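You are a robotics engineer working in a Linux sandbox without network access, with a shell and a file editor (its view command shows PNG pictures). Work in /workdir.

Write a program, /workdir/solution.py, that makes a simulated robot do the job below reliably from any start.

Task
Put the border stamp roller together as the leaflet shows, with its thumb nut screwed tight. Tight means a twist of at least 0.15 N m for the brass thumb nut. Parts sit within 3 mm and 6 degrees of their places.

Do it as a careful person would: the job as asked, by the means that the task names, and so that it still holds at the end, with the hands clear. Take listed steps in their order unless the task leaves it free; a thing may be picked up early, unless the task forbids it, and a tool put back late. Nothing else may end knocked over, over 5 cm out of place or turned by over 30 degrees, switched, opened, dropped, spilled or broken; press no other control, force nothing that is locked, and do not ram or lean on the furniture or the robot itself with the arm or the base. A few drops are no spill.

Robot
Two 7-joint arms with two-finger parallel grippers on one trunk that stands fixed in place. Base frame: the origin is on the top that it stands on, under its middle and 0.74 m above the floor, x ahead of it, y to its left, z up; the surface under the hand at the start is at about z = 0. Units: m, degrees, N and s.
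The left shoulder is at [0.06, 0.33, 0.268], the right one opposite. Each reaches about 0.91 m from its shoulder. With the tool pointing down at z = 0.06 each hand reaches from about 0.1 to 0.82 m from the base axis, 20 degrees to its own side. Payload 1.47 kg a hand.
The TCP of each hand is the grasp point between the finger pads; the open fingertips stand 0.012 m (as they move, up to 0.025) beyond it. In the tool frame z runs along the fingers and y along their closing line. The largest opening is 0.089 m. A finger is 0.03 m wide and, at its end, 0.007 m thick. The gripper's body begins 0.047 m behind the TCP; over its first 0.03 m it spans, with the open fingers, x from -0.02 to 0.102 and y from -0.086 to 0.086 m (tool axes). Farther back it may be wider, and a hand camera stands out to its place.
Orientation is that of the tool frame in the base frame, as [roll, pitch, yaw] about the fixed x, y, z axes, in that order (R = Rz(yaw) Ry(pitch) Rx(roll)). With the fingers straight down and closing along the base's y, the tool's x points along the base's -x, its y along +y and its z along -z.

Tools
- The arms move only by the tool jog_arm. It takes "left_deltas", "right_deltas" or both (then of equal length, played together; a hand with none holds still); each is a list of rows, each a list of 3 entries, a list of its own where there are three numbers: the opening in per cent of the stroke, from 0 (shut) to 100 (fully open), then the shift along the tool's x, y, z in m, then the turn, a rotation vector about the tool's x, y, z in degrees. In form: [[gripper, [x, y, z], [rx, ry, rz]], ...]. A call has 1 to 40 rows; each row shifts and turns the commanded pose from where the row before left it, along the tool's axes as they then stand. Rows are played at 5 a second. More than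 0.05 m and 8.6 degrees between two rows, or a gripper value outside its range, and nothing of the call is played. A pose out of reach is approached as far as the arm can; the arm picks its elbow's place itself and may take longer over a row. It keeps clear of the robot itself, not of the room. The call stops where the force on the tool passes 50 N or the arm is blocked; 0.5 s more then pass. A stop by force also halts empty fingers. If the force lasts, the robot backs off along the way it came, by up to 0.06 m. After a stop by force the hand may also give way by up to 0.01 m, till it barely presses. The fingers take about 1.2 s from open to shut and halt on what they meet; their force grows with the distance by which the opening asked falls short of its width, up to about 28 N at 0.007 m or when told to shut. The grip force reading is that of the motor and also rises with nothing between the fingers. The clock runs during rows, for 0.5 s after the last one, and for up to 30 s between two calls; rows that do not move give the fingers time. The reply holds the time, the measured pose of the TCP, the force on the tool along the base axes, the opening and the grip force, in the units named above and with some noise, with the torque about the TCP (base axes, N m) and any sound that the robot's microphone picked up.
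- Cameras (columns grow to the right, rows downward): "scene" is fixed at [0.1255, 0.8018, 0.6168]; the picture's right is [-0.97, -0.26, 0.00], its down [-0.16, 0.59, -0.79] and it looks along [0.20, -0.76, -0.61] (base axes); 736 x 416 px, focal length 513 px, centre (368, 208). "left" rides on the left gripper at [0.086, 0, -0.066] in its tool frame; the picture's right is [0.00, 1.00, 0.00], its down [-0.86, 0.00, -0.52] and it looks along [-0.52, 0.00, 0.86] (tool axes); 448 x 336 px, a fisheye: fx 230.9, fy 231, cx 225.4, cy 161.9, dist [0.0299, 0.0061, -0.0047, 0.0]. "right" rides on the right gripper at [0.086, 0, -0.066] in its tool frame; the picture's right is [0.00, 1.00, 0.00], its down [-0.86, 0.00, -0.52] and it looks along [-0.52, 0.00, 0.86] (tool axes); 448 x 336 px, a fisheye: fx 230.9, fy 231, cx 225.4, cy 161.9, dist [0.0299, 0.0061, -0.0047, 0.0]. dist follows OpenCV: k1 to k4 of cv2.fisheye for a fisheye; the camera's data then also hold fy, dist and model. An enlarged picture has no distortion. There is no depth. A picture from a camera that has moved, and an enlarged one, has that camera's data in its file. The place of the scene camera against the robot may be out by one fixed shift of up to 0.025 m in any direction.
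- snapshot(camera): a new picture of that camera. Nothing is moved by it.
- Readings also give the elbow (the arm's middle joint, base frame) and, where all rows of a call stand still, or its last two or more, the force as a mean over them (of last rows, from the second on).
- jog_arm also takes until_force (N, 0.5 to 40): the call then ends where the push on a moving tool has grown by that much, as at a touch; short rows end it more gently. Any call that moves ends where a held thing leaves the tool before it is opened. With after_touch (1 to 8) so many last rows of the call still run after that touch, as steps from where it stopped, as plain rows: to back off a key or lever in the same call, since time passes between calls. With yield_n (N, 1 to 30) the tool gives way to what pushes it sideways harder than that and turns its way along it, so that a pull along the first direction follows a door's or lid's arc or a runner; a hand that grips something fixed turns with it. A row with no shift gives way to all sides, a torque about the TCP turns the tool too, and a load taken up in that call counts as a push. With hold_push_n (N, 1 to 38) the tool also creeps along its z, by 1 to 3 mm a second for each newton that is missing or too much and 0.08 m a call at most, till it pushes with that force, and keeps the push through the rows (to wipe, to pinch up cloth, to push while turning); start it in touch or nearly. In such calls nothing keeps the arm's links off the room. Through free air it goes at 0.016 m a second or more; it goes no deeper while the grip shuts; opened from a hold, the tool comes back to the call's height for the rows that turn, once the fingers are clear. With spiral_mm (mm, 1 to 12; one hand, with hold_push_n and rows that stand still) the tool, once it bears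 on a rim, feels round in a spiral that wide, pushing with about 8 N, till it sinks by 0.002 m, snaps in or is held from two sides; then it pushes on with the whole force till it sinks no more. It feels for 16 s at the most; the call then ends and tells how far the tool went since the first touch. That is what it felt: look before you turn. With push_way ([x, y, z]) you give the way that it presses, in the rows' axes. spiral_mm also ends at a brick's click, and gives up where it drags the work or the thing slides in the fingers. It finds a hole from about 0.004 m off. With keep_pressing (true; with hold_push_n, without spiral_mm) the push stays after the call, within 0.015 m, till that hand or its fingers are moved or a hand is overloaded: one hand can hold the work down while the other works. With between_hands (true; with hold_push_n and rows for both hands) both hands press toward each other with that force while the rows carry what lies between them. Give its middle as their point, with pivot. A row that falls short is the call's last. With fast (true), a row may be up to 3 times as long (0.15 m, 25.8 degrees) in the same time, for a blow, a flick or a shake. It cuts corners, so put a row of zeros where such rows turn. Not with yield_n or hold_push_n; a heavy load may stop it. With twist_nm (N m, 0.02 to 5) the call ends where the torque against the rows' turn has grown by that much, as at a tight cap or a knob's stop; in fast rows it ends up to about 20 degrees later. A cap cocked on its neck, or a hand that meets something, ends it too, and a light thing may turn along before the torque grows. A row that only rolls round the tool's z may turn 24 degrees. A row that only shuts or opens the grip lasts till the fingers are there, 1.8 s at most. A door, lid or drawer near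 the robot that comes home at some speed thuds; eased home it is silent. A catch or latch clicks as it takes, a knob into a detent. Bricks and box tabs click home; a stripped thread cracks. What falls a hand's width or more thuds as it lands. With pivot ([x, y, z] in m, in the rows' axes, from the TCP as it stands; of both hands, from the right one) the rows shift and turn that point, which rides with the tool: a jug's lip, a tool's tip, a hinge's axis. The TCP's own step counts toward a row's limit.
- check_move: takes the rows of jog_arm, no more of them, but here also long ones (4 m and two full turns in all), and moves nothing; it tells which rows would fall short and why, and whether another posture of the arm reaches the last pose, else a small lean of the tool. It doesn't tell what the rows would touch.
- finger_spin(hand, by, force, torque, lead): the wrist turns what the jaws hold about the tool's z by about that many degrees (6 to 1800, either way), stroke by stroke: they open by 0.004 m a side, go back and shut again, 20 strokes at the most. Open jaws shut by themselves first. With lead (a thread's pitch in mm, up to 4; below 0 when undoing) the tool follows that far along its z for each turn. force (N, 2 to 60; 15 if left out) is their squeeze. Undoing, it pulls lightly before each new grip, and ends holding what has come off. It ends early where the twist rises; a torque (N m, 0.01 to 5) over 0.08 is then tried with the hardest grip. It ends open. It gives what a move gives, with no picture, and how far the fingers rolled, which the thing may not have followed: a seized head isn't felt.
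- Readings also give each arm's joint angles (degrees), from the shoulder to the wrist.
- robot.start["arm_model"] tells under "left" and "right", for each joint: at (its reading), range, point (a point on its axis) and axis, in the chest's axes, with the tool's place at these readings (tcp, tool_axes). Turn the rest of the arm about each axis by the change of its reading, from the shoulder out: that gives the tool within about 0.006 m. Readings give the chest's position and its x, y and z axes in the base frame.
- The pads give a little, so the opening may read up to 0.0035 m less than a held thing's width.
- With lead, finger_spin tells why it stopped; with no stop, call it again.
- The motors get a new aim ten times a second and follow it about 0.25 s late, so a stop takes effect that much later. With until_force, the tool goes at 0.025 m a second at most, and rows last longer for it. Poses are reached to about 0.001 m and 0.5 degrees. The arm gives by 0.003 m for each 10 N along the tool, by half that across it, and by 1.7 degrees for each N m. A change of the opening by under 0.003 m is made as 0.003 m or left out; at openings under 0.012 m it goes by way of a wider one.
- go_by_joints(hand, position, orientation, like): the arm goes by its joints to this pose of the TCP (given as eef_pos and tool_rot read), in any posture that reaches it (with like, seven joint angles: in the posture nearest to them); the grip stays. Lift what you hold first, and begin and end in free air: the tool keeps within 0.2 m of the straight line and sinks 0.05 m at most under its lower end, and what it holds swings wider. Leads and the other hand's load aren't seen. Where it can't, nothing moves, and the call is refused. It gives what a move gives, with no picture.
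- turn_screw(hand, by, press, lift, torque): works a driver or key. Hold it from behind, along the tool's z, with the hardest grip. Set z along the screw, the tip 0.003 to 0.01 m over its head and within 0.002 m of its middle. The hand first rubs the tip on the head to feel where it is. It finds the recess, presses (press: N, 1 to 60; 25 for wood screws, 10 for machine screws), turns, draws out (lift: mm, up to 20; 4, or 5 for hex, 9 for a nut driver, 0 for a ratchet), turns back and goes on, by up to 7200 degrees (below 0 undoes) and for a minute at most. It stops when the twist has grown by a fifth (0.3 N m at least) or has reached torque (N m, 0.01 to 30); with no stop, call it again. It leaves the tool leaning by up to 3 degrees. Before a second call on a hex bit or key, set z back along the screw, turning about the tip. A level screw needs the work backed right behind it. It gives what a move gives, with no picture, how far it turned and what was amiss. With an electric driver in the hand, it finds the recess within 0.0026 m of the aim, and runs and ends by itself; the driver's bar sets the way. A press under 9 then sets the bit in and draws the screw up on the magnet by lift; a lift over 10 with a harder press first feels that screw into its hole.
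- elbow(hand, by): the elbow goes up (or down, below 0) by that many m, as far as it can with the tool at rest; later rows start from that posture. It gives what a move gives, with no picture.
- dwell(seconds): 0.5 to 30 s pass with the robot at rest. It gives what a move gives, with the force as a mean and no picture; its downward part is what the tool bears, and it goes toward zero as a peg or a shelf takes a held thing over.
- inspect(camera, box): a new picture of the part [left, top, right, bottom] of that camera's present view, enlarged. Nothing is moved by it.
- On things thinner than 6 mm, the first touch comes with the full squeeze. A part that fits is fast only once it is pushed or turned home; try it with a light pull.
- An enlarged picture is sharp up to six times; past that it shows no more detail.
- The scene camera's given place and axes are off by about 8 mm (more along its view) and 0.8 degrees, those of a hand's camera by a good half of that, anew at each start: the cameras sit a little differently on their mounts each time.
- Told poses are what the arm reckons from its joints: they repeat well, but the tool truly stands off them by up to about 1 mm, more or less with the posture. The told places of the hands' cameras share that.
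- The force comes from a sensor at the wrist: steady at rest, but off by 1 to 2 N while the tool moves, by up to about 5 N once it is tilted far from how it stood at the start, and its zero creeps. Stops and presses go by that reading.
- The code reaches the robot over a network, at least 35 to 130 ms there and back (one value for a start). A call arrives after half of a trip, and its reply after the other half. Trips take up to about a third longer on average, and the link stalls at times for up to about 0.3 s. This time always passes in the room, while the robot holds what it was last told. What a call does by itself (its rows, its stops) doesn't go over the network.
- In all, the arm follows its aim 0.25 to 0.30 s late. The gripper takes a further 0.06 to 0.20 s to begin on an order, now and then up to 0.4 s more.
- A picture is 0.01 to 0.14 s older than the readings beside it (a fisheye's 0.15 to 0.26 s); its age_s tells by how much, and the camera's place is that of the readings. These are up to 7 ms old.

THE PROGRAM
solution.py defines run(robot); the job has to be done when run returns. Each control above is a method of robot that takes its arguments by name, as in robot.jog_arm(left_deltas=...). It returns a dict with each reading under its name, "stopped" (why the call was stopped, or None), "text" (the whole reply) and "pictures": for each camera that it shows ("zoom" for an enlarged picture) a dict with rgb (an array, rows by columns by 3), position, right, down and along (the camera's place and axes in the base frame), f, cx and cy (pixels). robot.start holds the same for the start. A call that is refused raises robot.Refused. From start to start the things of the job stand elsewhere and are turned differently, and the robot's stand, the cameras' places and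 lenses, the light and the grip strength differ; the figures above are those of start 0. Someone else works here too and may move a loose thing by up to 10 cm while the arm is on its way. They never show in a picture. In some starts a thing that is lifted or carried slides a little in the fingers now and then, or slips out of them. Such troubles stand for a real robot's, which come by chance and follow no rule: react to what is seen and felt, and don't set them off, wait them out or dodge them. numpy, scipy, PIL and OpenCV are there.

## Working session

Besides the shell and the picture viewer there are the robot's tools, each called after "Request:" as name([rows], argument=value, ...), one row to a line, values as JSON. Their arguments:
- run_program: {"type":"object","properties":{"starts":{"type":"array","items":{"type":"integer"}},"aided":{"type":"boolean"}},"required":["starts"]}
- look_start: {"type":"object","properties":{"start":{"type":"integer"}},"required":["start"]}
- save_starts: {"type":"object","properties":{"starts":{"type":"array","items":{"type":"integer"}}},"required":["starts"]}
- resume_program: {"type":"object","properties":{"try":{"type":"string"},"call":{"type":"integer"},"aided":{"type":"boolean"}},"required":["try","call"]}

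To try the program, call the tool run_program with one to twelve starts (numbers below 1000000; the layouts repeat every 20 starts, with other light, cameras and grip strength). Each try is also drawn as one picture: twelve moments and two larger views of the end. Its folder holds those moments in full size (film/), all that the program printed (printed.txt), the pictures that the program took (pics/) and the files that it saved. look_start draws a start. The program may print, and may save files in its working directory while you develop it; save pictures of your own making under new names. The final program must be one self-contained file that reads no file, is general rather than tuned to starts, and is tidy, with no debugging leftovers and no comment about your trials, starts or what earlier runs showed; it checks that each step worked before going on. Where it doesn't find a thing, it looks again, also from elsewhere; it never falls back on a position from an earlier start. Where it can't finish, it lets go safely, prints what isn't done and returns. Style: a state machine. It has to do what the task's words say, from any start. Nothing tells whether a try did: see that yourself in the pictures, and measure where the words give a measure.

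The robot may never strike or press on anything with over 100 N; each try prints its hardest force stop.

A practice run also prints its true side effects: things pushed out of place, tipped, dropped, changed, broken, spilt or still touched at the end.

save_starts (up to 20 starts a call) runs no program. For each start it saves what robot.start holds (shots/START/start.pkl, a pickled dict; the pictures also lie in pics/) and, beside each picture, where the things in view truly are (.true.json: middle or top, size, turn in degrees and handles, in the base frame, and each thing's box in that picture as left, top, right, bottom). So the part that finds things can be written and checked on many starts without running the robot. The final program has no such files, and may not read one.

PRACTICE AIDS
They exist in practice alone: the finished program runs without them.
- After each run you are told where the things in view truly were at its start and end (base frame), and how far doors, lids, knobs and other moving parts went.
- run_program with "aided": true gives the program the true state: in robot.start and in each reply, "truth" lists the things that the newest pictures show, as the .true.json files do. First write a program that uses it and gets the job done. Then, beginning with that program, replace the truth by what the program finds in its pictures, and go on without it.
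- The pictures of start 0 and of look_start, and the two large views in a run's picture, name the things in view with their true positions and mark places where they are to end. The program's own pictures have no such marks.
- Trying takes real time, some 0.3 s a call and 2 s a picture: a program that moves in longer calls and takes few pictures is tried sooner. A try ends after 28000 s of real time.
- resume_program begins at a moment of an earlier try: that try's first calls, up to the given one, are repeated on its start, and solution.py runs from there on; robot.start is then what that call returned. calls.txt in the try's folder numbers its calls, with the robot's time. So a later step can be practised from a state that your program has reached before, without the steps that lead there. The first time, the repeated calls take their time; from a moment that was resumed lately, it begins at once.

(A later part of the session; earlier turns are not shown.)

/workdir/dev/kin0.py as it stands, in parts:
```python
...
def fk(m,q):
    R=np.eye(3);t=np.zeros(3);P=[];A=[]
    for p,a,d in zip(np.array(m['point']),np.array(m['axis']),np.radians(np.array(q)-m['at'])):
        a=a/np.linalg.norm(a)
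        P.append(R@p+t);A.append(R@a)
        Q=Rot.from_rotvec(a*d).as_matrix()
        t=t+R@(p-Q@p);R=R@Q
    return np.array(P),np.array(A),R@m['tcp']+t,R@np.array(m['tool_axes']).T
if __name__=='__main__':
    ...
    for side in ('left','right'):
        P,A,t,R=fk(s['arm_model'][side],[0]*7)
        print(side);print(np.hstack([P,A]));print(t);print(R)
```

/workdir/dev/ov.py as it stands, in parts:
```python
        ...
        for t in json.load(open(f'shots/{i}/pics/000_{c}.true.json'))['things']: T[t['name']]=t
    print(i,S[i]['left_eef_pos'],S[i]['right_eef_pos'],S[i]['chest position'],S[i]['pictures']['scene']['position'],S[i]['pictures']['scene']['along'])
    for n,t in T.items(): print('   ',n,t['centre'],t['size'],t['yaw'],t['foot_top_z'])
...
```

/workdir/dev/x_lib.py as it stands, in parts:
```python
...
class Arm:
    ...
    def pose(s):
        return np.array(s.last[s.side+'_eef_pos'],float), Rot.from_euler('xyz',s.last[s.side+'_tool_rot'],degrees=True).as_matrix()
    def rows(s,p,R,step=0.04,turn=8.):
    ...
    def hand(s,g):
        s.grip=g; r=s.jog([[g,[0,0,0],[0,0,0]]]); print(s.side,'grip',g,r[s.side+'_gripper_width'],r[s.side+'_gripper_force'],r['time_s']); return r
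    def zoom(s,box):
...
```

View /workdir/dev/a.png

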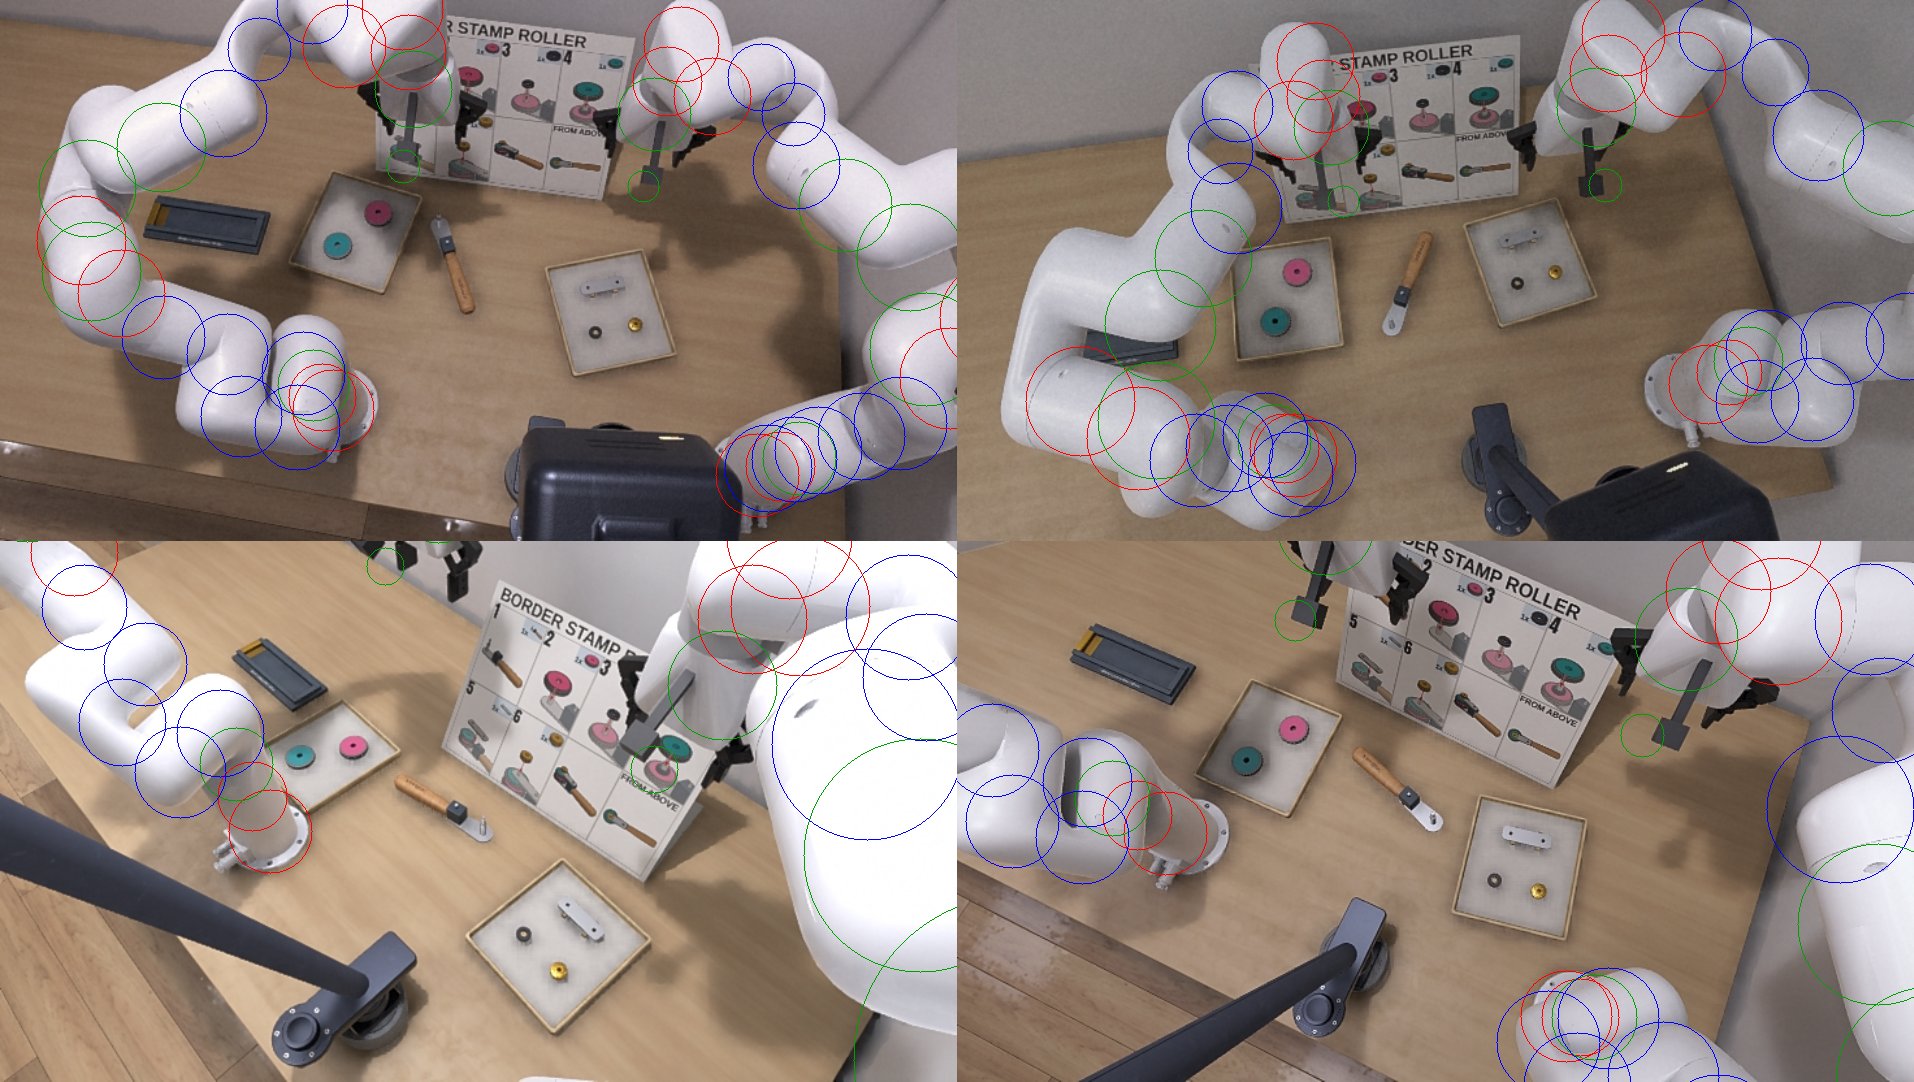

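```bash
cd /workdir; cat > dev/kin1.py <<'EOF'
import pickle,sys,numpy as np,json
from scipy.spatial.transform import Rotation as Rot
np.set_printoptions(precision=3,suppress=True,linewidth=200)
PT=np.array([[0,0,0],[0,0,0],[0,0,.293],[.0525,0,.293],[-.025,0,.6355],[-.025,0,.6355],[-.101,0,.7325]])
TCP=np.array([-.101,0,.8823]); TR=np.diag([-1.,-1,1])
LIM=np.radians([[-175,175],[-116,118],[-175,175],[-3,181],[-175,175],[-95,178],[-175,175]])
S=np.array([[0,0,0,-.25,.065],[0,0,0,-.19,.052],[0,0,0,-.13,.05],[1,0,0,-.06,.05],[2,0,-.08,0,.052],[2,0,0,0,.052],[2,0,-.08,.115,.05],[2,0,0,.115,.05],[2,0,0,.19,.048],
 [3,.0525,0,.293,.052],[4,.0525,.09,.293,.05],[4,-.025,.085,.39,.048],[4,-.025,0,.39,.048],[5,-.025,0,.48,.045],[5,-.025,.06,.56,.032],[5,-.025,.07,.6355,.042],
 [6,-.025,0,.6355,.045],[6,-.101,0,.61,.042],[6,-.101,0,.70,.042],[7,-.101,0,.78,.042],[7,-.101,.05,.83,.035],[7,-.101,-.05,.83,.035],[7,-.187,0,.816,.022]])
def rot(k,a):
    c,s=np.cos(a),np.sin(a);R=np.zeros(a.shape+(3,3))
    i,j,n=(0,1,2) if k%2==0 else (2,0,1)
    R[...,i,i]=c;R[...,j,j]=c;R[...,i,j]=-s;R[...,j,i]=s;R[...,n,n]=1
    return R
def fk(q):
    N=len(q);R=np.tile(np.eye(3),(N,1,1));t=np.zeros((N,3));Rs=[R];ts=[t]
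    for k in range(7):
        Q=rot(k,q[:,k]); t=t+np.einsum('nij,nj->ni',R,PT[k]-Q@PT[k]);R=R@Q;Rs.append(R);ts.append(t)
    return np.stack(Rs,1),np.stack(ts,1)
def sph(q):
    R,t=fk(q);L=S[:,0].astype(int)
    return np.einsum('nkij,kj->nki',R[:,L],S[:,1:4]*[1,-1,1])+t[:,L]
def ik(p,Rt,q):
    for it in range(40):
        R,t=fk(q); e=np.hstack([p-(R[:,7]@TCP+t[:,7]),.25*Rot.from_matrix(Rt@(R[:,7]@TR).transpose(0,2,1)).as_rotvec()])
        A=np.stack([R[:,k,:,2 if k%2==0 else 1] for k in range(7)],1); P=np.einsum('nkij,kj->nki',R[:,:7],PT)+t[:,:7]
        J=np.concatenate([np.cross(A,(R[:,7]@TCP+t[:,7])[:,None]-P),.25*A],2)
        d=np.einsum('nki,ni->nk',J,np.linalg.solve(J.transpose(0,2,1)@J+1e-4*np.eye(6),e[...,None])[...,0])
        d*=np.minimum(1,.4/np.abs(d).max(1,keepdims=True).clip(1e-9))
        q=np.clip(q+d,LIM[:,0]+.05,LIM[:,1]-.05)
    return q,np.linalg.norm(e,axis=1)<5e-4
def tool(h,tilt=0):
    return (Rot.from_euler('xyz',[180,0,180+h],degrees=True)*Rot.from_euler('y',tilt,degrees=True)).as_matrix()
def selfclear(C):
    a=np.where(S[:,0]<=2)[0];b=np.where(S[:,0]>=5)[0]
    return (np.linalg.norm(C[:,a,None]-C[:,None,b],axis=-1)-S[a,4][:,None]-S[b,4]).min((1,2))
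if __name__=='__main__':
    for i in range(20):
        s=pickle.load(open(f'shots/{i}/start.pkl','rb'))
        C=sph(np.radians([s['right_joint angles']]))[0]; print(i,round((C[:,1]-S[:,4]).min()-.33,3),end='; ')
    print()
    for q in ([32.4,-23.4,-0.3,125.8,-0.4,77.8,-148.1],[42,-24.3,10.4,167.8,7.8,36.1,-134.7],[90.4,-17.8,-47.5,157.2,-22.8,37.2,-175.6]):
        C=sph(np.radians([q])); print((C[0,:,1]-S[:,4]).min()-.33,selfclear(C))
    rng=np.random.default_rng(0)
    for r in (.142,.165,.19,.22):
      for tilt in (0,-10,10,20,30):
        for h in (180,135,-135,90,-90,45,-45,0):
            q0=rng.uniform(LIM[:,0],LIM[:,1],(400,7))
            q,ok=ik(np.array([r,0,.03-.268]),tool(h,tilt),q0); q=q[ok]
            if not len(q): continue
            C=sph(q); cl=selfclear(C); low=(C[:,4:19,2]-S[4:19,4]).min(1)+.268
            mar=np.degrees(np.minimum(q-LIM[:,0],LIM[:,1]-q).min(1))
            for name,m in (('norm',(q[:,5]>0)),('flip',q[:,5]<0)):
                m=m&(low>.08)&(cl>0.005)&(np.abs(q[:,2])<2)
                if m.any():
                    k=np.argmax(np.where(m,np.minimum(cl*600,mar),-9)); 
                    if r<.17: print(r,tilt,h,name,np.degrees(q[k]).round(),round(cl[k],3),round(low[k],2),round(mar[k]))
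EOF
time python3 dev/kin1.py; python3 -c "
import sys;sys.path.insert(0,'/workdir/dev')
from kin1 import *
print(tool(0,20))"
```

```text
0 -0.493; 1 -0.453; 2 -0.541; 3 -0.445; 4 -0.493; 5 -0.586; 6 -0.432; 7 -0.414; 8 -0.495; 9 -0.458; 10 -0.535; 11 -0.493; 12 -0.492; 13 -0.516; 14 -0.489; 15 -0.538; 16 -0.542; 17 -0.495; 18 -0.495; 19 -0.527; 
-0.49298651271931515 [0.163]
-0.4780217817393515 [0.073]
-0.49827903864319567 [0.105]
0.142 0 180 flip [  67.  -15.  -53.  167.  150.  -25. -137.] 0.05 0.17 14
0.142 0 135 flip [  59.  -12.  -48.  166.  157.  -24. -101.] 0.025 0.17 15
0.142 0 -135 flip [ 55. -11. -45. 166. 160. -23. 164.] 0.025 0.17 11
0.142 0 90 flip [ 72. -18. -56. 168. 145. -26. -40.] 0.005 0.17 13
0.142 0 -90 flip [ 79. -23. -60. 170. 136. -30. 152.] 0.005 0.17 11
0.142 0 45 flip [ 61. -13. -49. 166. 156. -24. -10.] 0.025 0.17 15
0.142 0 -45 flip [ 81. -25. -61. 171. 133. -31. 110.] 0.025 0.17 10
0.142 -10 180 flip [  76.   23.  -90.  160. -143.  -36.  131.] 0.068 0.17 21
0.142 -10 135 flip [  88.  -20.  -87.  160.  154.  -30. -110.] 0.034 0.17 21
0.142 -10 -135 flip [  91.   44.  -99.  166. -125.  -44.   73.] 0.034 0.17 15
0.142 -10 90 flip [  32.   -6.  -54.  164. -168.  -24. -123.] 0.006 0.17 7
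0.142 -10 -90 flip [ -2.  -4.  27. 165. 162. -24. 132.] 0.006 0.17 13
0.142 -10 45 flip [ 36. -20. -41. 171. 163. -18. -34.] 0.017 0.17 10
0.142 -10 -45 flip [  9. -12.  18. 171. 162. -19.  88.] 0.017 0.17 10
0.142 10 180 flip [ -21.  -19.    8.  174. -162.  -16.  150.] 0.005 0.17 7
0.142 10 135 flip [  5. -13.  20. 171. 164. -18. -95.] 0.017 0.17 10
0.142 10 -135 flip [ 37. -20. -42. 171. 162. -19. 148.] 0.017 0.17 10
0.142 10 90 flip [ 84.  -7. -53. 167. 147. -27. -28.] 0.006 0.17 14
0.142 10 -90 flip [ -47.   -4.   19.  165. -156.  -25.   39.] 0.006 0.17 16
0.142 10 45 flip [112. -21. -87. 163. 137. -36.  21.] 0.034 0.17 18
0.142 10 -45 flip [ 88. -20. -87. 160. 154. -30.  71.] 0.034 0.17 21
0.142 20 -135 flip [ 32. -31. -55. 175. 155. -17. 138.] 0.008 0.16 6
0.142 20 90 flip [ 112.   28.  -89.  161. -160.  -27.  -87.] 0.007 0.16 15
0.142 20 -90 flip [ 67. -45. -82. 166. 134. -36. 122.] 0.007 0.16 15
0.142 20 45 norm [  76.  -94.  -85.  172.  -77.  113. -155.] 0.038 0.11 9
0.142 20 45 flip [-37.  22.  65. 156. 141. -42.  20.] 0.038 0.16 25
0.142 20 -45 norm [103. 104. -93. 172.  80. 122. 153.] 0.026 0.15 9
0.142 20 -45 flip [ 91. -52. -92. 158. 130. -50.  93.] 0.038 0.16 23
0.142 20 0 norm [121.  65. -99. 171.  61.  80. 135.] 0.013 0.16 10
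0.142 20 0 flip [-109.  -67.   93.  158. -117.  -70.  -78.] 0.013 0.16 23
0.142 30 90 flip [ -68.  -42.  100.  158. -152.  -34.  -87.] 0.009 0.15 23
0.142 30 -90 norm [   8.  -92. -102.  178.  -72.   88.  -84.] 0.009 0.1 3
0.142 30 -90 flip [ -22.   17.  -32.  160. -137.  -40.   -6.] 0.009 0.15 21
0.142 30 45 norm [  91.  -94.  -88.  164.  -73.  119. -145.] 0.045 0.11 17
0.142 30 45 flip [-38.  48.  70. 152. 126. -64.  41.] 0.045 0.15 29
0.142 30 -45 norm [ 90.  81. -93. 165.  70. 108. 149.] 0.045 0.15 16
0.142 30 -45 flip [  95.  -55. -102.  150.  137.  -54.   80.] 0.045 0.15 31
0.142 30 0 norm [  73.  -92.  -91.  161.  -66.  108. -122.] 0.029 0.12 20
0.142 30 0 flip [  39.   31.  -46.  143. -156.  -49.  -30.] 0.029 0.15 19
0.165 0 180 flip [  84.  -17.  -69.  164.  144.  -27. -132.] 0.073 0.17 17
0.165 0 135 flip [  78.  -11.  -67.  162.  154.  -25. -100.] 0.047 0.17 19
0.165 0 -135 flip [ 100.   13. -112.  163. -151.  -25.   95.] 0.047 0.17 18
0.165 0 90 flip [ 103.   11. -114.  162. -156.  -24. -123.] 0.028 0.17 19
0.165 0 -90 flip [ 75. -10. -65. 162. 158. -24. 120.] 0.028 0.17 17
0.165 0 45 flip [ 80. -13. -68. 163. 151. -25.  -6.] 0.047 0.17 18
0.165 0 -45 flip [ 103.   11. -114.  162. -156.  -24.   12.] 0.047 0.17 19
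0.165 0 0 flip [ -59.   -5.   54.  161. -169.  -23.  -15.] 0.007 0.17 6
0.165 -10 180 norm [ 57. -97. -87. 173. -80. 103.  52.] 0.056 0.1 8
0.165 -10 180 flip [ 117.  -17. -108.  154.  153.  -34. -146.] 0.091 0.17 22
0.165 -10 135 norm [ 44. -84. -86. 176. -75.  85.  84.] 0.046 0.16 5
0.165 -10 135 flip [ 94. -38. -87. 160. 131. -41. -81.] 0.055 0.17 21
0.165 -10 -135 norm [ 63. -99. -86. 176. -84. 109.  14.] 0.049 0.09 5
0.165 -10 -135 flip [  83.   23.  -85.  156. -151.  -32.  106.] 0.055 0.17 24
0.165 -10 90 flip [ -50.   -0.   26.  161. -158.  -25. -134.] 0.028 0.17 17
0.165 -10 -90 flip [ 91.  -0. -67. 161. 158. -25. 134.] 0.028 0.17 17
0.165 -10 45 flip [ 51. -19. -52. 167. 156. -19. -23.] 0.04 0.17 14
0.165 -10 -45 flip [ 28.  -8.   0. 168. 150. -20. 101.] 0.04 0.17 13
0.165 10 180 flip [ -21.  -14.   11.  170. -163.  -15.  153.] 0.026 0.17 11
0.165 10 135 flip [ 25.  -8.   2. 168. 151. -19. -81.] 0.04 0.17 13
0.165 10 -135 flip [ 49. -17. -52. 167. 160. -18. 151.] 0.04 0.17 14
0.165 10 90 flip [109.  -5. -82. 162. 148. -27. -33.] 0.028 0.17 19
0.165 10 -90 flip [ -54.   -0.   31.  161. -158.  -25.   46.] 0.028 0.17 17
0.165 10 45 norm [  63.  -95.  -85.  176.  -83.  105. -166.] 0.049 0.11 5
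0.165 10 45 flip [  83.   22.  -85.  156. -151.  -32.  -74.] 0.055 0.17 24
0.165 10 -45 norm [ 44. -90. -88. 176. -78.  91. -95.] 0.047 0.13 5
0.165 10 -45 flip [  53.   13.  -73.  157. -148.  -33.   -4.] 0.055 0.17 24
0.165 10 0 norm [122. 108. -90. 173.  83. 114. 126.] 0.018 0.13 8
0.165 10 0 flip [  69.   24.  -81.  156. -143.  -37.  -47.] 0.023 0.17 25
0.165 20 135 flip [ 149.   17. -109.  170.  166.  -15.  -81.] 0.026 0.16 9
0.165 20 -135 flip [ 41. -27. -61. 170. 159. -15. 136.] 0.026 0.16 11
0.165 20 90 flip [ 22.   7.  17. 160. 144. -31. -18.] 0.029 0.16 21
0.165 20 -90 flip [  19.   12.  -61.  162. -133.  -36.    4.] 0.029 0.16 19
0.165 20 45 norm [  81.  -98.  -86.  167.  -79.  117. -154.] 0.06 0.09 14
0.165 20 45 flip [-32.  23.  57. 151. 142. -44.  16.] 0.06 0.16 30
0.165 20 -45 norm [ 99. 103. -93. 167.  80. 121. 153.] 0.048 0.16 14
0.165 20 -45 flip [  99.  -39. -102.  151.  143.  -43.   77.] 0.06 0.16 30
0.165 20 0 norm [111.  99. -91. 164.  74. 111. 122.] 0.036 0.16 17
0.165 20 0 flip [-51.  29.  61. 146. 149. -44.  38.] 0.036 0.16 26
0.165 30 135 flip [ 142.   36. -100.  171. -157.  -15. -116.] 0.024 0.15 10
0.165 30 -135 flip [  39.  -25. -102.  170. -165.  -14.   58.] 0.024 0.15 10
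0.165 30 90 norm [164. 103. -75. 174.  77.  95.  75.] 0.016 0.14 7
0.165 30 90 flip [ 36.  16.  11. 156. 141. -38.  -5.] 0.031 0.15 25
0.165 30 -90 norm [  18.  -94. -102.  174.  -74.   86.  -77.] 0.031 0.09 7
0.165 30 -90 flip [ -54.   17.    8.  155. -148.  -35.   13.] 0.031 0.15 26
0.165 30 45 norm [  94.  -93.  -88.  160.  -73.  119. -146.] 0.067 0.11 21
0.165 30 45 flip [-22.  33.  50. 145. 139. -54.  22.] 0.067 0.15 36
0.165 30 -45 norm [ 86.  82. -92. 160.  71. 110. 149.] 0.067 0.15 21
0.165 30 -45 flip [  25.   35.  -54.  145. -137.  -56.  -24.] 0.067 0.15 36
0.165 30 0 norm [102.  79. -89. 157.  62.  97. 126.] 0.052 0.15 24
0.165 30 0 flip [-124.  -52.  111.  141. -135.  -63.  -54.] 0.052 0.15 32
[[-0.94   0.    -0.342]
 [ 0.     1.     0.   ]
 [ 0.342  0.    -0.94 ]]
real	0m9.736s
user	0m9.752s
sys	0m0.066s
```

```bash
cd /workdir; mkdir -p dev/src; cat > dev/src/a_head.py <<'EOF'
"""Puts the border stamp roller together as its leaflet shows and screws the thumb nut tight."""
import cv2
import numpy as np
from scipy.spatial.transform import Rotation

UP = np.array([0.0, 0.0, 1.0])


class Setback(Exception):
    """A step did not work out; the state machine decides how to go on."""


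# ---------------------------------------------------------------- poses (4 x 4 matrices)

def pose(position=(0, 0, 0), turn=(0, 0, 0)):
    """The pose with this position and rotation vector (degrees)."""
    result = np.eye(4)
    result[:3, :3] = Rotation.from_rotvec(np.array(turn, float), degrees=True).as_matrix()
    result[:3, 3] = position
    return result


def flat(position, yaw):
    return pose(position, (0, 0, yaw))


def hand_pose(position, heading, lean=0.0):
    """Fingers down and the camera looking along the heading; a lean raises the camera's side."""
    return flat(position, heading) @ pose(turn=(0, 180, 0)) @ pose(turn=(0, lean, 0))


def shifted(frame, shift):
    return pose(shift) @ frame


def apply(frame, points):
    return np.asarray(points) @ frame[:3, :3].T + frame[:3, 3]


def inverse(frame):
    return np.linalg.inv(frame)


def turn_of(frame):
    return Rotation.from_matrix(frame[:3, :3]).as_rotvec(degrees=True)


def yaw_of(frame):
    return np.degrees(np.arctan2(frame[1, 0], frame[0, 0]))


def tilt_of(frame):
    return np.degrees(np.arccos(min(1.0, abs(frame[2, 2]))))


def wrap(angle, period=360.0):
    return (angle + period / 2) % period - period / 2


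def norm(vectors):
    return np.linalg.norm(vectors, axis=-1)


EOF
cat > dev/src/b_arm.py <<'EOF'
# ---------------------------------------------------------------- the arms

STROKE = 0.089
SIDE_WALL_Y, BACK_WALL_X = -0.45, 0.68
LEAFLET_SLOPE, LEAFLET_TOP = np.radians(56), 0.27
CRUISE_Z = 0.075
REST_POSTURE = (-30, -15, 50, 95, 12, 88, -100)

# Balls that wrap an arm at zero joint angles: link, x, outward y, z from the shoulder, radius.
ARM_BALLS = np.array([
    [0, 0, 0, -.25, .065], [0, 0, 0, -.19, .052], [0, 0, 0, -.13, .05], [1, 0, 0, -.06, .05],
    [2, 0, -.08, 0, .052], [2, 0, 0, 0, .052], [2, 0, -.08, .115, .05], [2, 0, 0, .115, .05],
    [2, 0, 0, .19, .048], [3, .052, 0, .293, .052], [4, .052, .09, .293, .05],
    [4, -.025, .085, .39, .048], [4, -.025, 0, .39, .048], [5, -.025, 0, .48, .045],
    [5, -.025, .06, .56, .032], [5, -.025, .07, .636, .042], [6, -.025, 0, .636, .045],
    [6, -.101, 0, .61, .042], [6, -.101, 0, .70, .042], [7, -.101, 0, .78, .044],
    [7, -.101, .052, .825, .032], [7, -.101, -.052, .825, .032], [7, -.187, 0, .816, .022],
    [7, -.101, .028, .875, .02], [7, -.101, -.028, .875, .02]])
BALL_LINK, BALL_RADIUS = ARM_BALLS[:, 0].astype(int), ARM_BALLS[:, 4]


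def ball_gap(first, first_radius, second, second_radius):
    """The least gap between two sets of balls, for each posture."""
    square = ((first ** 2).sum(-1)[:, :, None] + (second ** 2).sum(-1)[:, None]
              - 2 * first @ second.transpose(0, 2, 1))
    return (np.sqrt(np.abs(square)) - first_radius[:, None] - second_radius).min((1, 2))


class Chain:
    """Kinematics of one arm, for many postures (rows of joint angles in radians) at once."""

    def __init__(self, model, chest):
        self.low, self.high = np.radians(model["range"]).T
        self.points = np.array(model["point"]) + chest
        self.axes = np.array(model["axis"]) / norm(model["axis"])[:, None]
        self.tool = pose(np.array(model["tcp"]) + chest)
        self.tool[:3, :3] = Rotation.from_matrix(np.transpose(model["tool_axes"])).as_matrix()
        links = self.links(-np.radians([model["at"]]))
        points, axes = self.joints(links)
        self.points, self.axes, self.tool = points[0], axes[0], links[0, 7] @ self.tool
        self.ball_centres = self.points[0] + ARM_BALLS[:, 1:4] * [1, np.sign(self.points[0, 1]), 1]

    def links(self, postures):
        frames = np.tile(np.eye(4), (len(postures), 8, 1, 1))
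        for k in range(7):
            turn = Rotation.from_rotvec(postures[:, k, None] * self.axes[k]).as_matrix()
            frames[:, k + 1, :3, :3] = turn
            frames[:, k + 1, :3, 3] = self.points[k] - turn @ self.points[k]
            frames[:, k + 1] = frames[:, k] @ frames[:, k + 1]
        return frames

    def joints(self, links):
        turns = links[:, :7, :3, :3]
        return (np.einsum("nkij,kj->nki", turns, self.points) + links[:, :7, :3, 3],
                np.einsum("nkij,kj->nki", turns, self.axes))

    def tools(self, postures):
        return self.links(postures)[:, 7] @ self.tool

    def balls(self, postures):
        links = self.links(postures)[:, BALL_LINK]
        return np.einsum("nkij,kj->nki", links[..., :3, :3], self.ball_centres) + links[..., :3, 3]

    def solve(self, goals, postures):
        """Postures for the goal poses, found from the given ones, and whether each reaches."""
        for _ in range(30):
            links = self.links(postures)
            tools = links[:, 7] @ self.tool
            points, axes = self.joints(links)
            turn = goals[..., :3, :3] @ tools[:, :3, :3].transpose(0, 2, 1)
            error = np.hstack([goals[..., :3, 3] - tools[:, :3, 3],
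                               0.25 * Rotation.from_matrix(turn).as_rotvec()])
            if norm(error).max() < 1e-4:
                break
            rates = np.concatenate([np.cross(axes, tools[:, None, :3, 3] - points), 0.25 * axes], 2)
            damped = rates.transpose(0, 2, 1) @ rates + 1e-4 * np.eye(6)
            step = (rates @ np.linalg.solve(damped, error[..., None]))[..., 0]
            step /= np.maximum(1, np.abs(step).max(1, keepdims=True) / 0.4)
            postures = np.clip(postures + step, self.low + 0.05, self.high - 0.05)
        return postures, norm(error) < 5e-4


class Arm:
    """One arm: its readings, the choice of its postures and its moves."""

    def __init__(self, cell, side):
        self.cell, self.side = cell, side
        self.chain = Chain(cell.robot.start["arm_model"][side], cell.robot.start["chest position"])
        self.other = None
        self.opening = STROKE
        self.random = np.random.default_rng(0)

    def reading(self, name):
        return np.array(self.cell.readings[f"{self.side}_{name}"], float)

    @property
    def pose(self):
        turn = Rotation.from_euler("xyz", self.reading("tool_rot"), degrees=True)
        return pose(self.reading("eef_pos"), turn.as_rotvec(degrees=True))

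    @property
    def posture(self):
        return np.radians(self.reading("joint angles"))

    @property
    def width(self):
        return float(self.reading("gripper_width"))

    def clearance(self, postures):
        """The least gap to the walls, the leaflet, the trunk, the other arm and the arm itself."""
        balls, radius = self.chain.balls(postures), BALL_RADIUS
        x, y, z = balls.transpose(2, 0, 1)
        before = -apply(inverse(self.cell.leaflet_foot), balls)[..., 0]
        leaflet = np.maximum(before * np.sin(LEAFLET_SLOPE) + z * np.cos(LEAFLET_SLOPE), z - LEAFLET_TOP)
        trunk = np.hypot(x, y) - np.where(z < 0.14, 0.1, 0.05)
        table = np.where((BALL_LINK > 1) & (BALL_LINK < 7), z - 0.06, 1.0)
        room = np.min([y - SIDE_WALL_Y, BACK_WALL_X - x, leaflet, trunk, table], 0) - radius
        lower, upper = BALL_LINK <= 2, BALL_LINK >= 5
        other = self.other.chain.balls(self.other.posture[None])
        return np.min([room[:, BALL_LINK > 1].min(1), ball_gap(balls, radius, other, radius),
                       ball_gap(balls[:, lower], radius[lower], balls[:, upper], radius[upper])], 0)

    def discomfort(self, postures):
        """Grows near obstacles, joint limits and the wrist's singularity, and with a low elbow."""
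        gap = self.clearance(postures)
        margin = np.minimum(postures - self.chain.low, self.chain.high - postures)
        cost = (np.clip(1 - gap / 0.04, 0, None) ** 2 * 8
                + (np.clip(1 - margin / np.radians([30, 30, 30, 20, 30, 30, 40]), 0, None) ** 2).sum(1) * 6
                + np.clip(1 - np.abs(postures[:, 5]) / 0.5, 0, None) ** 2 * 6
                + 0.5 * postures[:, 1] ** 2 + 0.3 * postures[:, 2] ** 2 + 1.5 * (postures[:, 5] < 0))
        return np.where(gap > 0.004, cost, np.inf)

    def choose(self, options, costs=0.0, keep_wrist=False):
        """Picks one of the options, each a run of nearby poses; returns it and its first posture."""
        options, now = np.array(options), self.posture
        count = max(24, 240 // len(options))
        index = np.repeat(np.arange(len(options)), count)
        reach = options[index, 0, :3, 3] - self.chain.points[0]
        seeds = self.random.normal([0, 0, 0, 2.4, 0, 0.8, 0], [0.3, 0.4, 0.7, 0.3, 0.3, 0.2, 1.5], (len(index), 7))
        seeds[:, 0] += np.arctan2(reach[:, 1], reach[:, 0]) * self.chain.axes[0, 2] - seeds[:, 2]
        seeds[1::2, 4:6] = self.random.choice([-2.6, 2.6], (len(index) // 2, 1)) * [1, 0] + [0, -0.7]
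        seeds[::count] = now
        cost, postures, first = np.broadcast_to(costs, len(options))[index].astype(float), seeds, None
        for step in range(options.shape[1]):
            before = postures
            postures, reached = self.chain.solve(options[index, step], before)
            first = postures if first is None else first
            steady = step == 0 or np.abs(postures - before).max(1) < 1.0
            cost += np.where(reached & steady, self.discomfort(postures) / options.shape[1], np.inf)
        cost += 0.25 * norm((first - now) * [1, 1, 1, 1, 1, 1, 0.4])
        if keep_wrist:
            cost[first[:, 5] * now[5] < 0] = np.inf
        best = np.argmin(cost)
        if not np.isfinite(cost[best]):
            raise Setback(f"the {self.side} arm has no clear posture for the place")
        return options[index[best]], first[best]

    def route(self, goal):
        """A clear way to the goal posture: the straight one in joint angles, bent where need be."""
        now = self.posture
        share = np.linspace(0, 1, 17)[:, None]
        waves = np.hstack([np.sin(np.pi * share), np.sin(2 * np.pi * share)])
        ends = np.array([now, goal])
        gap_ends, z_ends = self.clearance(ends), self.chain.tools(ends)[:, 2, 3]
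        near_end = np.abs(share - [0, 1]) * np.abs(goal - now).max()
        gap_needed = np.minimum(0.025, (gap_ends - 0.004 + 0.03 * near_end).min(1))
        z_needed = np.minimum(CRUISE_Z, z_ends.min()) - 0.006
        mean, spread = np.zeros((2, 7)), 0.1 + 0.12 * np.abs(goal - now).max()
        for attempt in range(14):
            bends = mean + spread * self.random.normal(size=(120 if attempt else 1, 2, 7)) * [[1], [0.4]]
            bends[0] = mean
            ways = np.clip(now + share * (goal - now) + waves @ bends, self.chain.low, self.chain.high)
            postures = ways.reshape(-1, 7)
            tools = self.chain.tools(postures)
            lack = (np.clip(gap_needed - self.clearance(postures).reshape(len(ways), -1), 0, None)
                    + np.clip(z_needed - tools[:, 2, 3], 0, None).reshape(len(ways), -1)).sum(1)
            order = np.argsort(lack + 0.002 * np.sqrt((bends ** 2).sum((1, 2))))
            if lack[order[0]] < 0.002:
                return ways[order[0]]
            mean, spread = bends[order[:8]].mean(0), spread * 0.8
        raise Setback(f"the {self.side} arm has no clear way")

    def go(self, goal):
        """Travels to a posture in hops that are short enough to stay on the planned way."""
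        way = self.route(goal)
        while len(way) > 1:
            hop = max(k for k in range(1, len(way)) if k == 1 or self.is_straight(way[:k + 1]))
            way = way[hop:]
            target = self.chain.tools(way[:1])[0]
            angles = Rotation.from_matrix(target[:3, :3]).as_euler("xyz", degrees=True)
            reply = self.cell.call("go_by_joints", hand=self.side, position=target[:3, 3].tolist(),
                                   orientation=angles.tolist(), like=np.degrees(way[0]).tolist())
            if reply["stopped"]:
                raise Setback(reply["stopped"])

    def is_straight(self, way):
        chord = np.linspace(way[0], way[-1], len(way))
        on_way, on_chord = self.chain.tools(way)[:, :3, 3], self.chain.tools(chord)[:, :3, 3]
        line = np.linspace(on_way[0], on_way[-1], len(way))
        return norm(on_way - on_chord).max() < 0.006 and norm(on_way - line).max() < 0.04

    def rows(self, goal, step):
        change = inverse(self.pose) @ goal
        shift, turn = change[:3, 3], turn_of(change)
        count = int(max(1, np.ceil(norm(shift) / step), np.ceil(norm(turn) / 7)))
        return [[100 * self.opening / STROKE, apply(pose(turn=-turn * k / count), shift / count).tolist(),
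                 (turn / count).tolist()] for k in range(count)]

    def jog(self, rows, **options):
        return self.cell.call("jog_arm", **{f"{self.side}_deltas": rows}, **options)

    def move(self, goal, step=0.025, **options):
        """Moves in a straight line; returns why it was stopped, if it was."""
        return self.jog(self.rows(goal, step), **options)["stopped"]

    def rise(self, height):
        if self.pose[2, 3] < height - 0.002:
            self.move(shifted(self.pose, UP * (height - self.pose[2, 3])), 0.015)

    def set_fingers(self, opening):
        self.opening = float(np.clip(opening, 0, STROKE))
        self.jog([[100 * self.opening / STROKE, [0, 0, 0], [0, 0, 0]]])


class Cell:
    """The robot, its latest readings and the leaflet that its arms have to keep clear of."""

    def __init__(self, robot):
        self.robot, self.readings = robot, dict(robot.start)
        self.leaflet_foot = flat((0.36, 0, 0), 0)
        self.left, self.right = Arm(self, "left"), Arm(self, "right")
        self.left.other, self.right.other = self.right, self.left

    def call(self, control, **arguments):
        try:
            reply = getattr(self.robot, control)(**arguments)
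        except self.robot.Refused as refusal:
            raise Setback(f"{control} was refused: {refusal}") from refusal
        self.readings.update(reply)
        return reply


EOF
cat > dev/fake.py <<'EOF'
import pickle,sys,json,time
import numpy as np
np.set_printoptions(precision=4,suppress=True,linewidth=200)
class Fake:
    class Refused(Exception): pass
    def __init__(s,i): s.start=pickle.load(open(f'/workdir/shots/{i}/start.pkl','rb'))
def truth(i):
    T={}
    for c in ['scene','left','right']:
        for t in json.load(open(f'/workdir/shots/{i}/pics/000_{c}.true.json'))['things']: T[t['name']]=t
    return T
def load(*names):
    g={}
    exec(compile(''.join(open(f'/workdir/dev/src/{n}.py').read() for n in names),'src','exec'),g); return g
EOF
cat > dev/t1.py <<'EOF'
from fake import *
globals().update(load('a_head','b_arm'))
print(hand_pose((0,0,0),0,20))
c=Cell(Fake(0)); R=c.right
q=np.radians([REST_POSTURE]); print(R.chain.tools(q)[0],R.clearance(q)); print(R.chain.balls(q)[0,:,1].min())
for z in (.45,.55):
  for p in ((.45,-.3,z),(.35,-.3,z),(.5,-.33,z)):
    t=time.time(); o,q=R.choose([[hand_pose(p,h)] for h in (-90,-60,-30)]); print(p,np.degrees(q).round(),R.clearance(q[None]),R.discomfort(q[None]),time.time()-t)
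EOF
cd dev; python3 t1.py
```

```text
[[-0.9397  0.     -0.342   0.    ]
 [ 0.      1.      0.      0.    ]
 [ 0.342   0.     -0.9397  0.    ]
 [ 0.      0.      0.      1.    ]]
[[-0.4992  0.86    0.1061  0.4494]
 [ 0.8664  0.497   0.0484 -0.1067]
 [-0.0111  0.116  -0.9932  0.4271]
 [ 0.      0.      0.      1.    ]] [0.0433]
-0.3566734773215392
(0.45, -0.3, 0.45) [-53. -19.  44.  93.  13. 101. -98.] [0.0495] [0.2303] 0.0511937141418457
(0.35, -0.3, 0.45) [-25. -33.  18. 108.  10. 104. -97.] [0.0473] [0.1949] 0.04808807373046875
(0.5, -0.33, 0.45) [ -76.   -8.   68.   83.    8.  100. -126.] [0.0156] [3.4046] 0.04653596878051758
(0.45, -0.3, 0.55) [-96.  -7.  91.  60.   8. 120. -92.] [0.0096] [5.3722] 0.04534459114074707
(0.35, -0.3, 0.55) [ -39.  -23.   26.   79.   12.  121. -128.] [0.0463] [0.1422] 0.04695248603820801
(0.5, -0.33, 0.55) [  34.   25.  -73.   37.   33.  130. -135.] [0.0302] [1.0712] 0.046701908111572266
```

```bash
cd /workdir; sed -i '/^REST_POSTURE/d' dev/src/b_arm.py; cat > dev/x_cam.py <<'EOF'
import pickle,time
np.set_printoptions(precision=4,suppress=True,linewidth=200)
D=[]
def cam_pose(pic):
    T=np.eye(4); T[:3,:3]=Rotation.from_matrix(np.array([pic['right'],pic['down'],pic['along']]).T).as_matrix(); T[:3,3]=pic['position']; return T
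def fish(lens,v):
    r=np.hypot(v[...,0],v[...,1]).clip(1e-9); th=np.arctan2(r,v[...,2]); k=lens['dist']
    td=th*(1+k[0]*th**2+k[1]*th**4+k[2]*th**6)
    return np.stack([lens['cx']+lens['f']*td*v[...,0]/r,lens['cy']+lens['fy']*td*v[...,1]/r],-1)
def setup(c):
    for a in (c.left,c.right):
        a.lens=c.robot.start['pictures'][a.side]; a.mount=inverse(a.pose)@cam_pose(a.lens)
def zoom(a,tag,pts,pad=4):
    u=fish(a.lens,apply(inverse(a.pose@a.mount),pts)); lo=u.min(0)-pad; hi=u.max(0)+pad
    h,w=a.lens['rgb'].shape[:2]
    box=[int(max(0,lo[0])),int(max(0,lo[1])),int(min(w,hi[0])),int(min(h,hi[1]))]
    z=a.cell.robot.inspect(camera=a.side,box=box)['pictures']['zoom']
    D.append(dict(tag=tag,side=a.side,pose=a.pose,width=a.width,pic=z,box=box)); return z
def snap(a,tag):
    z=a.cell.robot.snapshot(camera=a.side)['pictures'][a.side]
    D.append(dict(tag=tag,side=a.side,pose=a.pose,width=a.width,pic=z)); return z
def cube(p,r,h=0.01):
    return np.array(p)+np.array([[r*np.cos(a),r*np.sin(a),z] for a in np.arange(8)*np.pi/4 for z in (-h,h)])
def goto(a,options,**k):
    t=time.time(); o,q=a.choose(options,**k); t1=time.time(); t0=a.cell.readings['time_s']; a.go(q)
    e=inverse(o[0])@a.pose
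    print(a.side,'go',o[0][:3,3],'q',np.degrees(q).round(),'dq',np.degrees(a.posture-q).round(1),'err',(e[:3,3]*1e3).round(1),turn_of(e).round(2),'sim',round(a.cell.readings['time_s']-t0,1),'plan',round(t1-t,2),'real',round(time.time()-t1,1))
    return o
def settle(a): a.cell.call('dwell',seconds=0.5)
def get_truth(robot):
    T={t['name']:t for t in robot.start['truth']}
    return T
def set_leaflet(c,T):
    l=T['roller leaflet']; c.leaflet_foot=flat(l['centre'][:2]+[0],l['yaw']+90)@pose((-0.0965,0,0))
EOF
cat > dev/x2.py <<'EOF'
def run(robot):
    c=Cell(robot); setup(c); T=get_truth(robot); L,R=c.left,c.right
    print(L.mount,R.mount)
    try:
        goto(R,[[hand_pose((.35,-.3,.55),h)] for h in (-90,-60,-30)])
        goto(L,[[hand_pose((.27,.08,.36),0)]]); settle(L)
        snap(L,'survey')
        for y in (-.19,.08,.35): zoom(L,'tile',[[x,y+d,0] for x in (.13,.5) for d in (-.17,.17)],0)
        for s in (-1,1): zoom(L,'finger',apply(L.pose,[[x,s*y,z] for x in (-.015,.015) for y in (.044,.052) for z in (.012,-.02)]),8)
        set_leaflet(c,T)
        for n,r in (('pink stamp wheel',.036),('teal stamp wheel',.036),('black spacer',.022),('brass thumb nut',.022),('steel side plate',.048)):
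            p=np.array(T[n]['centre'])
            hs=range(0,360,20) if 'plate' not in n else (T[n]['yaw'],T[n]['yaw']+180)
            o=goto(L,[[hand_pose(p+[0,0,.075],h),hand_pose(p+[0,0,.02],h)] for h in hs]); settle(L)
            zoom(L,n,cube(p,r))
        h=T['roller handle']; H=flat(h['centre'][:2]+[0],h['yaw'])@pose((-.081,0,0))
        b=apply(H,[.052,0,.033])
        o=goto(L,[[hand_pose(b+[0,0,.08],h['yaw']+k),hand_pose(b,h['yaw']+k)] for k in (0,180)]); settle(L)
        zoom(L,'handle',apply(H,[[x,y,z] for x in (-.025,.08) for y in (-.025,.025) for z in (0,.05)]))
        snap(L,'handlefish')
    except Setback as e: print('SETBACK',e)
    print(c.readings['text'][-200:])
    pickle.dump((T,robot.start['pictures'],D),open('d.pkl','wb'))
EOF
cat dev/src/a_head.py dev/src/b_arm.py dev/x_cam.py dev/x2.py > solution.py
```

```text
(no output)
```

Request:
run_program(starts=[16,4], aided=true)

```text
start 16: the program ran to its end; ended at 34 s after 35 calls; force stops 0; side effects: none; picture: runs/004_start16/film.png
truly, at the start (base frame, m): roller handle middle [0.243, 0.077, 0.025], turned -15.0 degrees; pink stamp wheel middle [0.282, 0.282, 0.012], turned -93.0 degrees; black spacer middle [0.217, -0.094, 0.017], turned -120.0 degrees; teal stamp wheel middle [0.202, 0.331, 0.011], turned -93.0 degrees; steel side plate middle [0.269, -0.164, 0.016], turned -120.0 degrees; brass thumb nut middle [0.182, -0.155, 0.013], turned -120.0 degrees; roller leaflet middle [0.566, 0.037, 0.133], turned -90.0 degrees; roller fittings tray middle [0.23, -0.142, 0.009], turned -120.0 degrees; stamp wheel tray middle [0.241, 0.309, 0.008], turned -93.0 degrees
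truly, at the end (base frame, m): roller handle middle [0.243, 0.077, 0.025], turned -15.0 degrees; pink stamp wheel middle [0.282, 0.282, 0.012], turned -93.0 degrees; black spacer middle [0.217, -0.094, 0.017], turned -120.0 degrees; teal stamp wheel middle [0.202, 0.331, 0.011], turned -93.0 degrees; steel side plate middle [0.269, -0.164, 0.016], turned -120.0 degrees; brass thumb nut middle [0.182, -0.155, 0.013], turned -120.0 degrees; stamp wheel tray middle [0.241, 0.309, 0.008], turned -93.0 degrees; roller fittings tray middle [0.23, -0.142, 0.009], turned -120.0 degrees; roller leaflet middle [0.566, 0.037, 0.133], turned -90.0 degrees
[[ 0.     -0.8562 -0.5167  0.086 ]
 [ 1.     -0.0003  0.0006 -0.0002]
 [-0.0007 -0.5167  0.8562 -0.0653]
 [ 0.      0.      0.      1.    ]] [[-0.0016 -0.8561 -0.5167  0.0866]
 [ 1.     -0.0024  0.0009 -0.0005]
 [-0.002  -0.5167  0.8561 -0.0652]
 [ 0.      0.      0.      1.    ]]
right go [ 0.35 -0.3   0.55] q [-35. -22.  24.  79.  10. 120. -97.] dq [ 3.9  0.7 -2.2 -0.1 -1.1 -0.3  1.6] err [ 0.   0.4 -0.4] [0.  0.  0.3] sim 2.4 plan 0.05 real 0.9
left go [0.27 0.08 0.36] q [  47.  -29.    2.  122.    1.   87. -131.] dq [-0.1 -0.1  0.2  0.1 -0.  -0.1  0.1] err [ 0.7 -0.1  0. ] [ 0.  -0.1  0.1] sim 1.3 plan 0.04 real 0.4
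left go [0.282 0.282 0.087] q [ 62. -62. -61. 170. -57.  67.  -7.] dq [-2.4  3.   2.5  0.5  2.6 -3.  -1.8] err [ 0.1  0.5 -0.3] [ 0.1  0.1 -0. ] sim 4.4 plan 0.15 real 1.1
left go [0.202 0.331 0.086] q [ 64. -34. -44. 166. 146. -44. -90.] dq [ 0.1 -0.5  0.3  0.3 -0.3 -0.   1. ] err [-0.2  0.2  0.2] [-0.2  0.2 -0.2] sim 7.4 plan 0.15 real 1.9
left go [ 0.217 -0.094  0.092] q [ 82.   9. -12. 131.   3.  40. -52.] dq [-3.2  0.1  3.2 -0.1 -0.7 -0.   0.5] err [-0.5 -0.4  0.2] [-0.1  0.  -0.1] sim 6.1 plan 0.16 real 1.7
left go [ 0.182 -0.155  0.088] q [ 75.  17.   1. 121.  -0.  43. -44.] dq [-1.7  0.1  1.8 -0.1 -1.1  0.2  0.8] err [-0.5 -0.3  0.2] [ 0.1 -0.2  0. ] sim 1.2 plan 0.14 real 0.3
left go [ 0.269 -0.164  0.091] q [ 68.  22.  -1. 112.   0.  46. -53.] dq [-1.6  0.   1.9 -0.1 -1.1  0.2  0.7] err [-0.2 -0.1 -0.2] [-0.  -0.1 -0. ] sim 1.2 plan 0.09 real 0.3
left go [0.215  0.0845 0.113 ] q [  63.  -25.   -5.  162.   -3.   43. -135.] dq [ 0.1  0.  -0.1  0.1 -0.1 -0.2  0.1] err [-0.3  0.6  0.6] [ 0.  -0.1  0. ] sim 2.5 plan 0.09 real 0.6
nt angles: [-30.9, -21.5, 22.3, 79.5, 9.2, 120.2, -95.3]
right_elbow: [0.0169, -0.281, 0.5582]
chest position: [-0.0001, -0.0002, 0.268]
chest axes: [[1.0, 0.0, 0.0], [0.0, 1.0, 0.0], [0.0, 0.0, 1.0]]

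start 4: the program ran to its end; ended at 28 s after 31 calls; force stops 0; side effects: none; picture: runs/004_start4/film.png
truly, at the start (base frame, m): roller handle middle [0.341, 0.151, 0.025], turned -55.0 degrees; pink stamp wheel middle [0.364, 0.376, 0.012], turned -100.0 degrees; black spacer middle [0.302, -0.117, 0.017], turned -62.0 degrees; teal stamp wheel middle [0.29, 0.435, 0.011], turned -100.0 degrees; steel side plate middle [0.389, -0.11, 0.016], turned -62.0 degrees; brass thumb nut middle [0.335, -0.179, 0.013], turned -62.0 degrees; roller leaflet middle [0.605, 0.097, 0.133], turned -89.0 degrees; roller fittings tray middle [0.35, -0.131, 0.009], turned -62.0 degrees; stamp wheel tray middle [0.326, 0.408, 0.008], turned -100.0 degrees
truly, at the end (base frame, m): roller handle middle [0.341, 0.151, 0.025], turned -55.0 degrees; pink stamp wheel middle [0.364, 0.376, 0.012], turned -100.0 degrees; black spacer middle [0.302, -0.117, 0.017], turned -62.0 degrees; teal stamp wheel middle [0.29, 0.435, 0.011], turned -100.0 degrees; steel side plate middle [0.389, -0.11, 0.016], turned -62.0 degrees; brass thumb nut middle [0.335, -0.179, 0.013], turned -62.0 degrees; stamp wheel tray middle [0.326, 0.408, 0.008], turned -100.0 degrees; roller leaflet middle [0.605, 0.097, 0.133], turned -89.0 degrees; roller fittings tray middle [0.35, -0.131, 0.009], turned -62.0 degrees
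[[ 0.0011 -0.857  -0.5154  0.0862]
 [ 1.      0.0005  0.0012 -0.0005]
 [-0.0007 -0.5154  0.857  -0.0654]
 [ 0.      0.      0.      1.    ]] [[ 0.0015 -0.8565 -0.5161  0.0862]
 [ 1.      0.0008  0.0016 -0.0004]
 [-0.0009 -0.5161  0.8565 -0.0652]
 [ 0.      0.      0.      1.    ]]
right go [ 0.35 -0.3   0.55] q [-35. -22.  24.  79.  10. 120. -97.] dq [ 4.   0.6 -2.1  0.1 -1.2 -0.4  1.4] err [-0.2  0.   0. ] [-0.1 -0.1  0.1] sim 2.3 plan 0.04 real 0.7
left go [0.27 0.08 0.36] q [  66.  -30.  -12.  122.   -6.   87. -124.] dq [-1.1  0.   0.9  0.2  0.5 -0.3 -0.4] err [ 0.2 -0.3  0. ] [ 0.2 -0.  -0. ] sim 1.5 plan 0.04 real 0.4
left go [0.364 0.376 0.087] q [   6.  -17.  -16.  160.   -8.   37. -103.] dq [ 0.8  0.  -0.9 -0.1 -0.3  0.1  0.3] err [-0.4  0.3  0.2] [-0.1  0.1 -0.1] sim 3.1 plan 0.14 real 0.8
left go [0.29  0.435 0.086] q [  24.  -46.  -57.  167.  -48.   54. -130.] dq [-0.8  0.5  0.8  0.2  0.8 -0.6 -0.9] err [ 0.6 -0.2 -0.1] [0.1 0.  0.3] sim 1.7 plan 0.16 real 0.4
left go [ 0.302 -0.117  0.092] q [  59.   18.    3.  118.   -1.   44. -118.] dq [ 1.7 -0.1 -1.8  0.1  0.5 -0.1 -0.3] err [-0.5  0.9 -0.2] [-0.  -0.2 -0.1] sim 5.2 plan 0.13 real 1.3
left go [ 0.335 -0.179  0.088] q [  61.   30.    1.  101.   -1.   50. -118.] dq [-0.6 -0.1  0.7 -0.  -0.8  0.1  0.6] err [-0.2  0.6 -0.2] [-0.1 -0.2 -0. ] sim 1.3 plan 0.15 real 0.3
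left go [ 0.389 -0.11   0.091] q [ 55.  24.  -2. 108.   1.  47. -10.] dq [ 1.4  0.3 -1.5 -0.3  0.8  0.3 -0.5] err [0.1 0.2 0.6] [ 0.1 -0.2  0.1] sim 3.8 plan 0.09 real 0.9
left go [0.3244 0.1748 0.113 ] q [ 35. -21.  -5. 159.  -3.  43. -23.] dq [-0.4  0.1  0.4  0.1  0.  -0.1 -0.3] err [-0.6 -0.4  0.4] [0.1 0.  0.2] sim 2.0 plan 0.09 real 0.5
oint angles: [-30.7, -21.5, 22.2, 79.5, 9.1, 120.2, -95.4]
right_elbow: [0.0171, -0.2811, 0.5581]
chest position: [-0.0, -0.0002, 0.268]
chest axes: [[1.0, 0.0, 0.0], [0.0, 1.0, 0.0], [0.0, 0.0, 1.0]]
```

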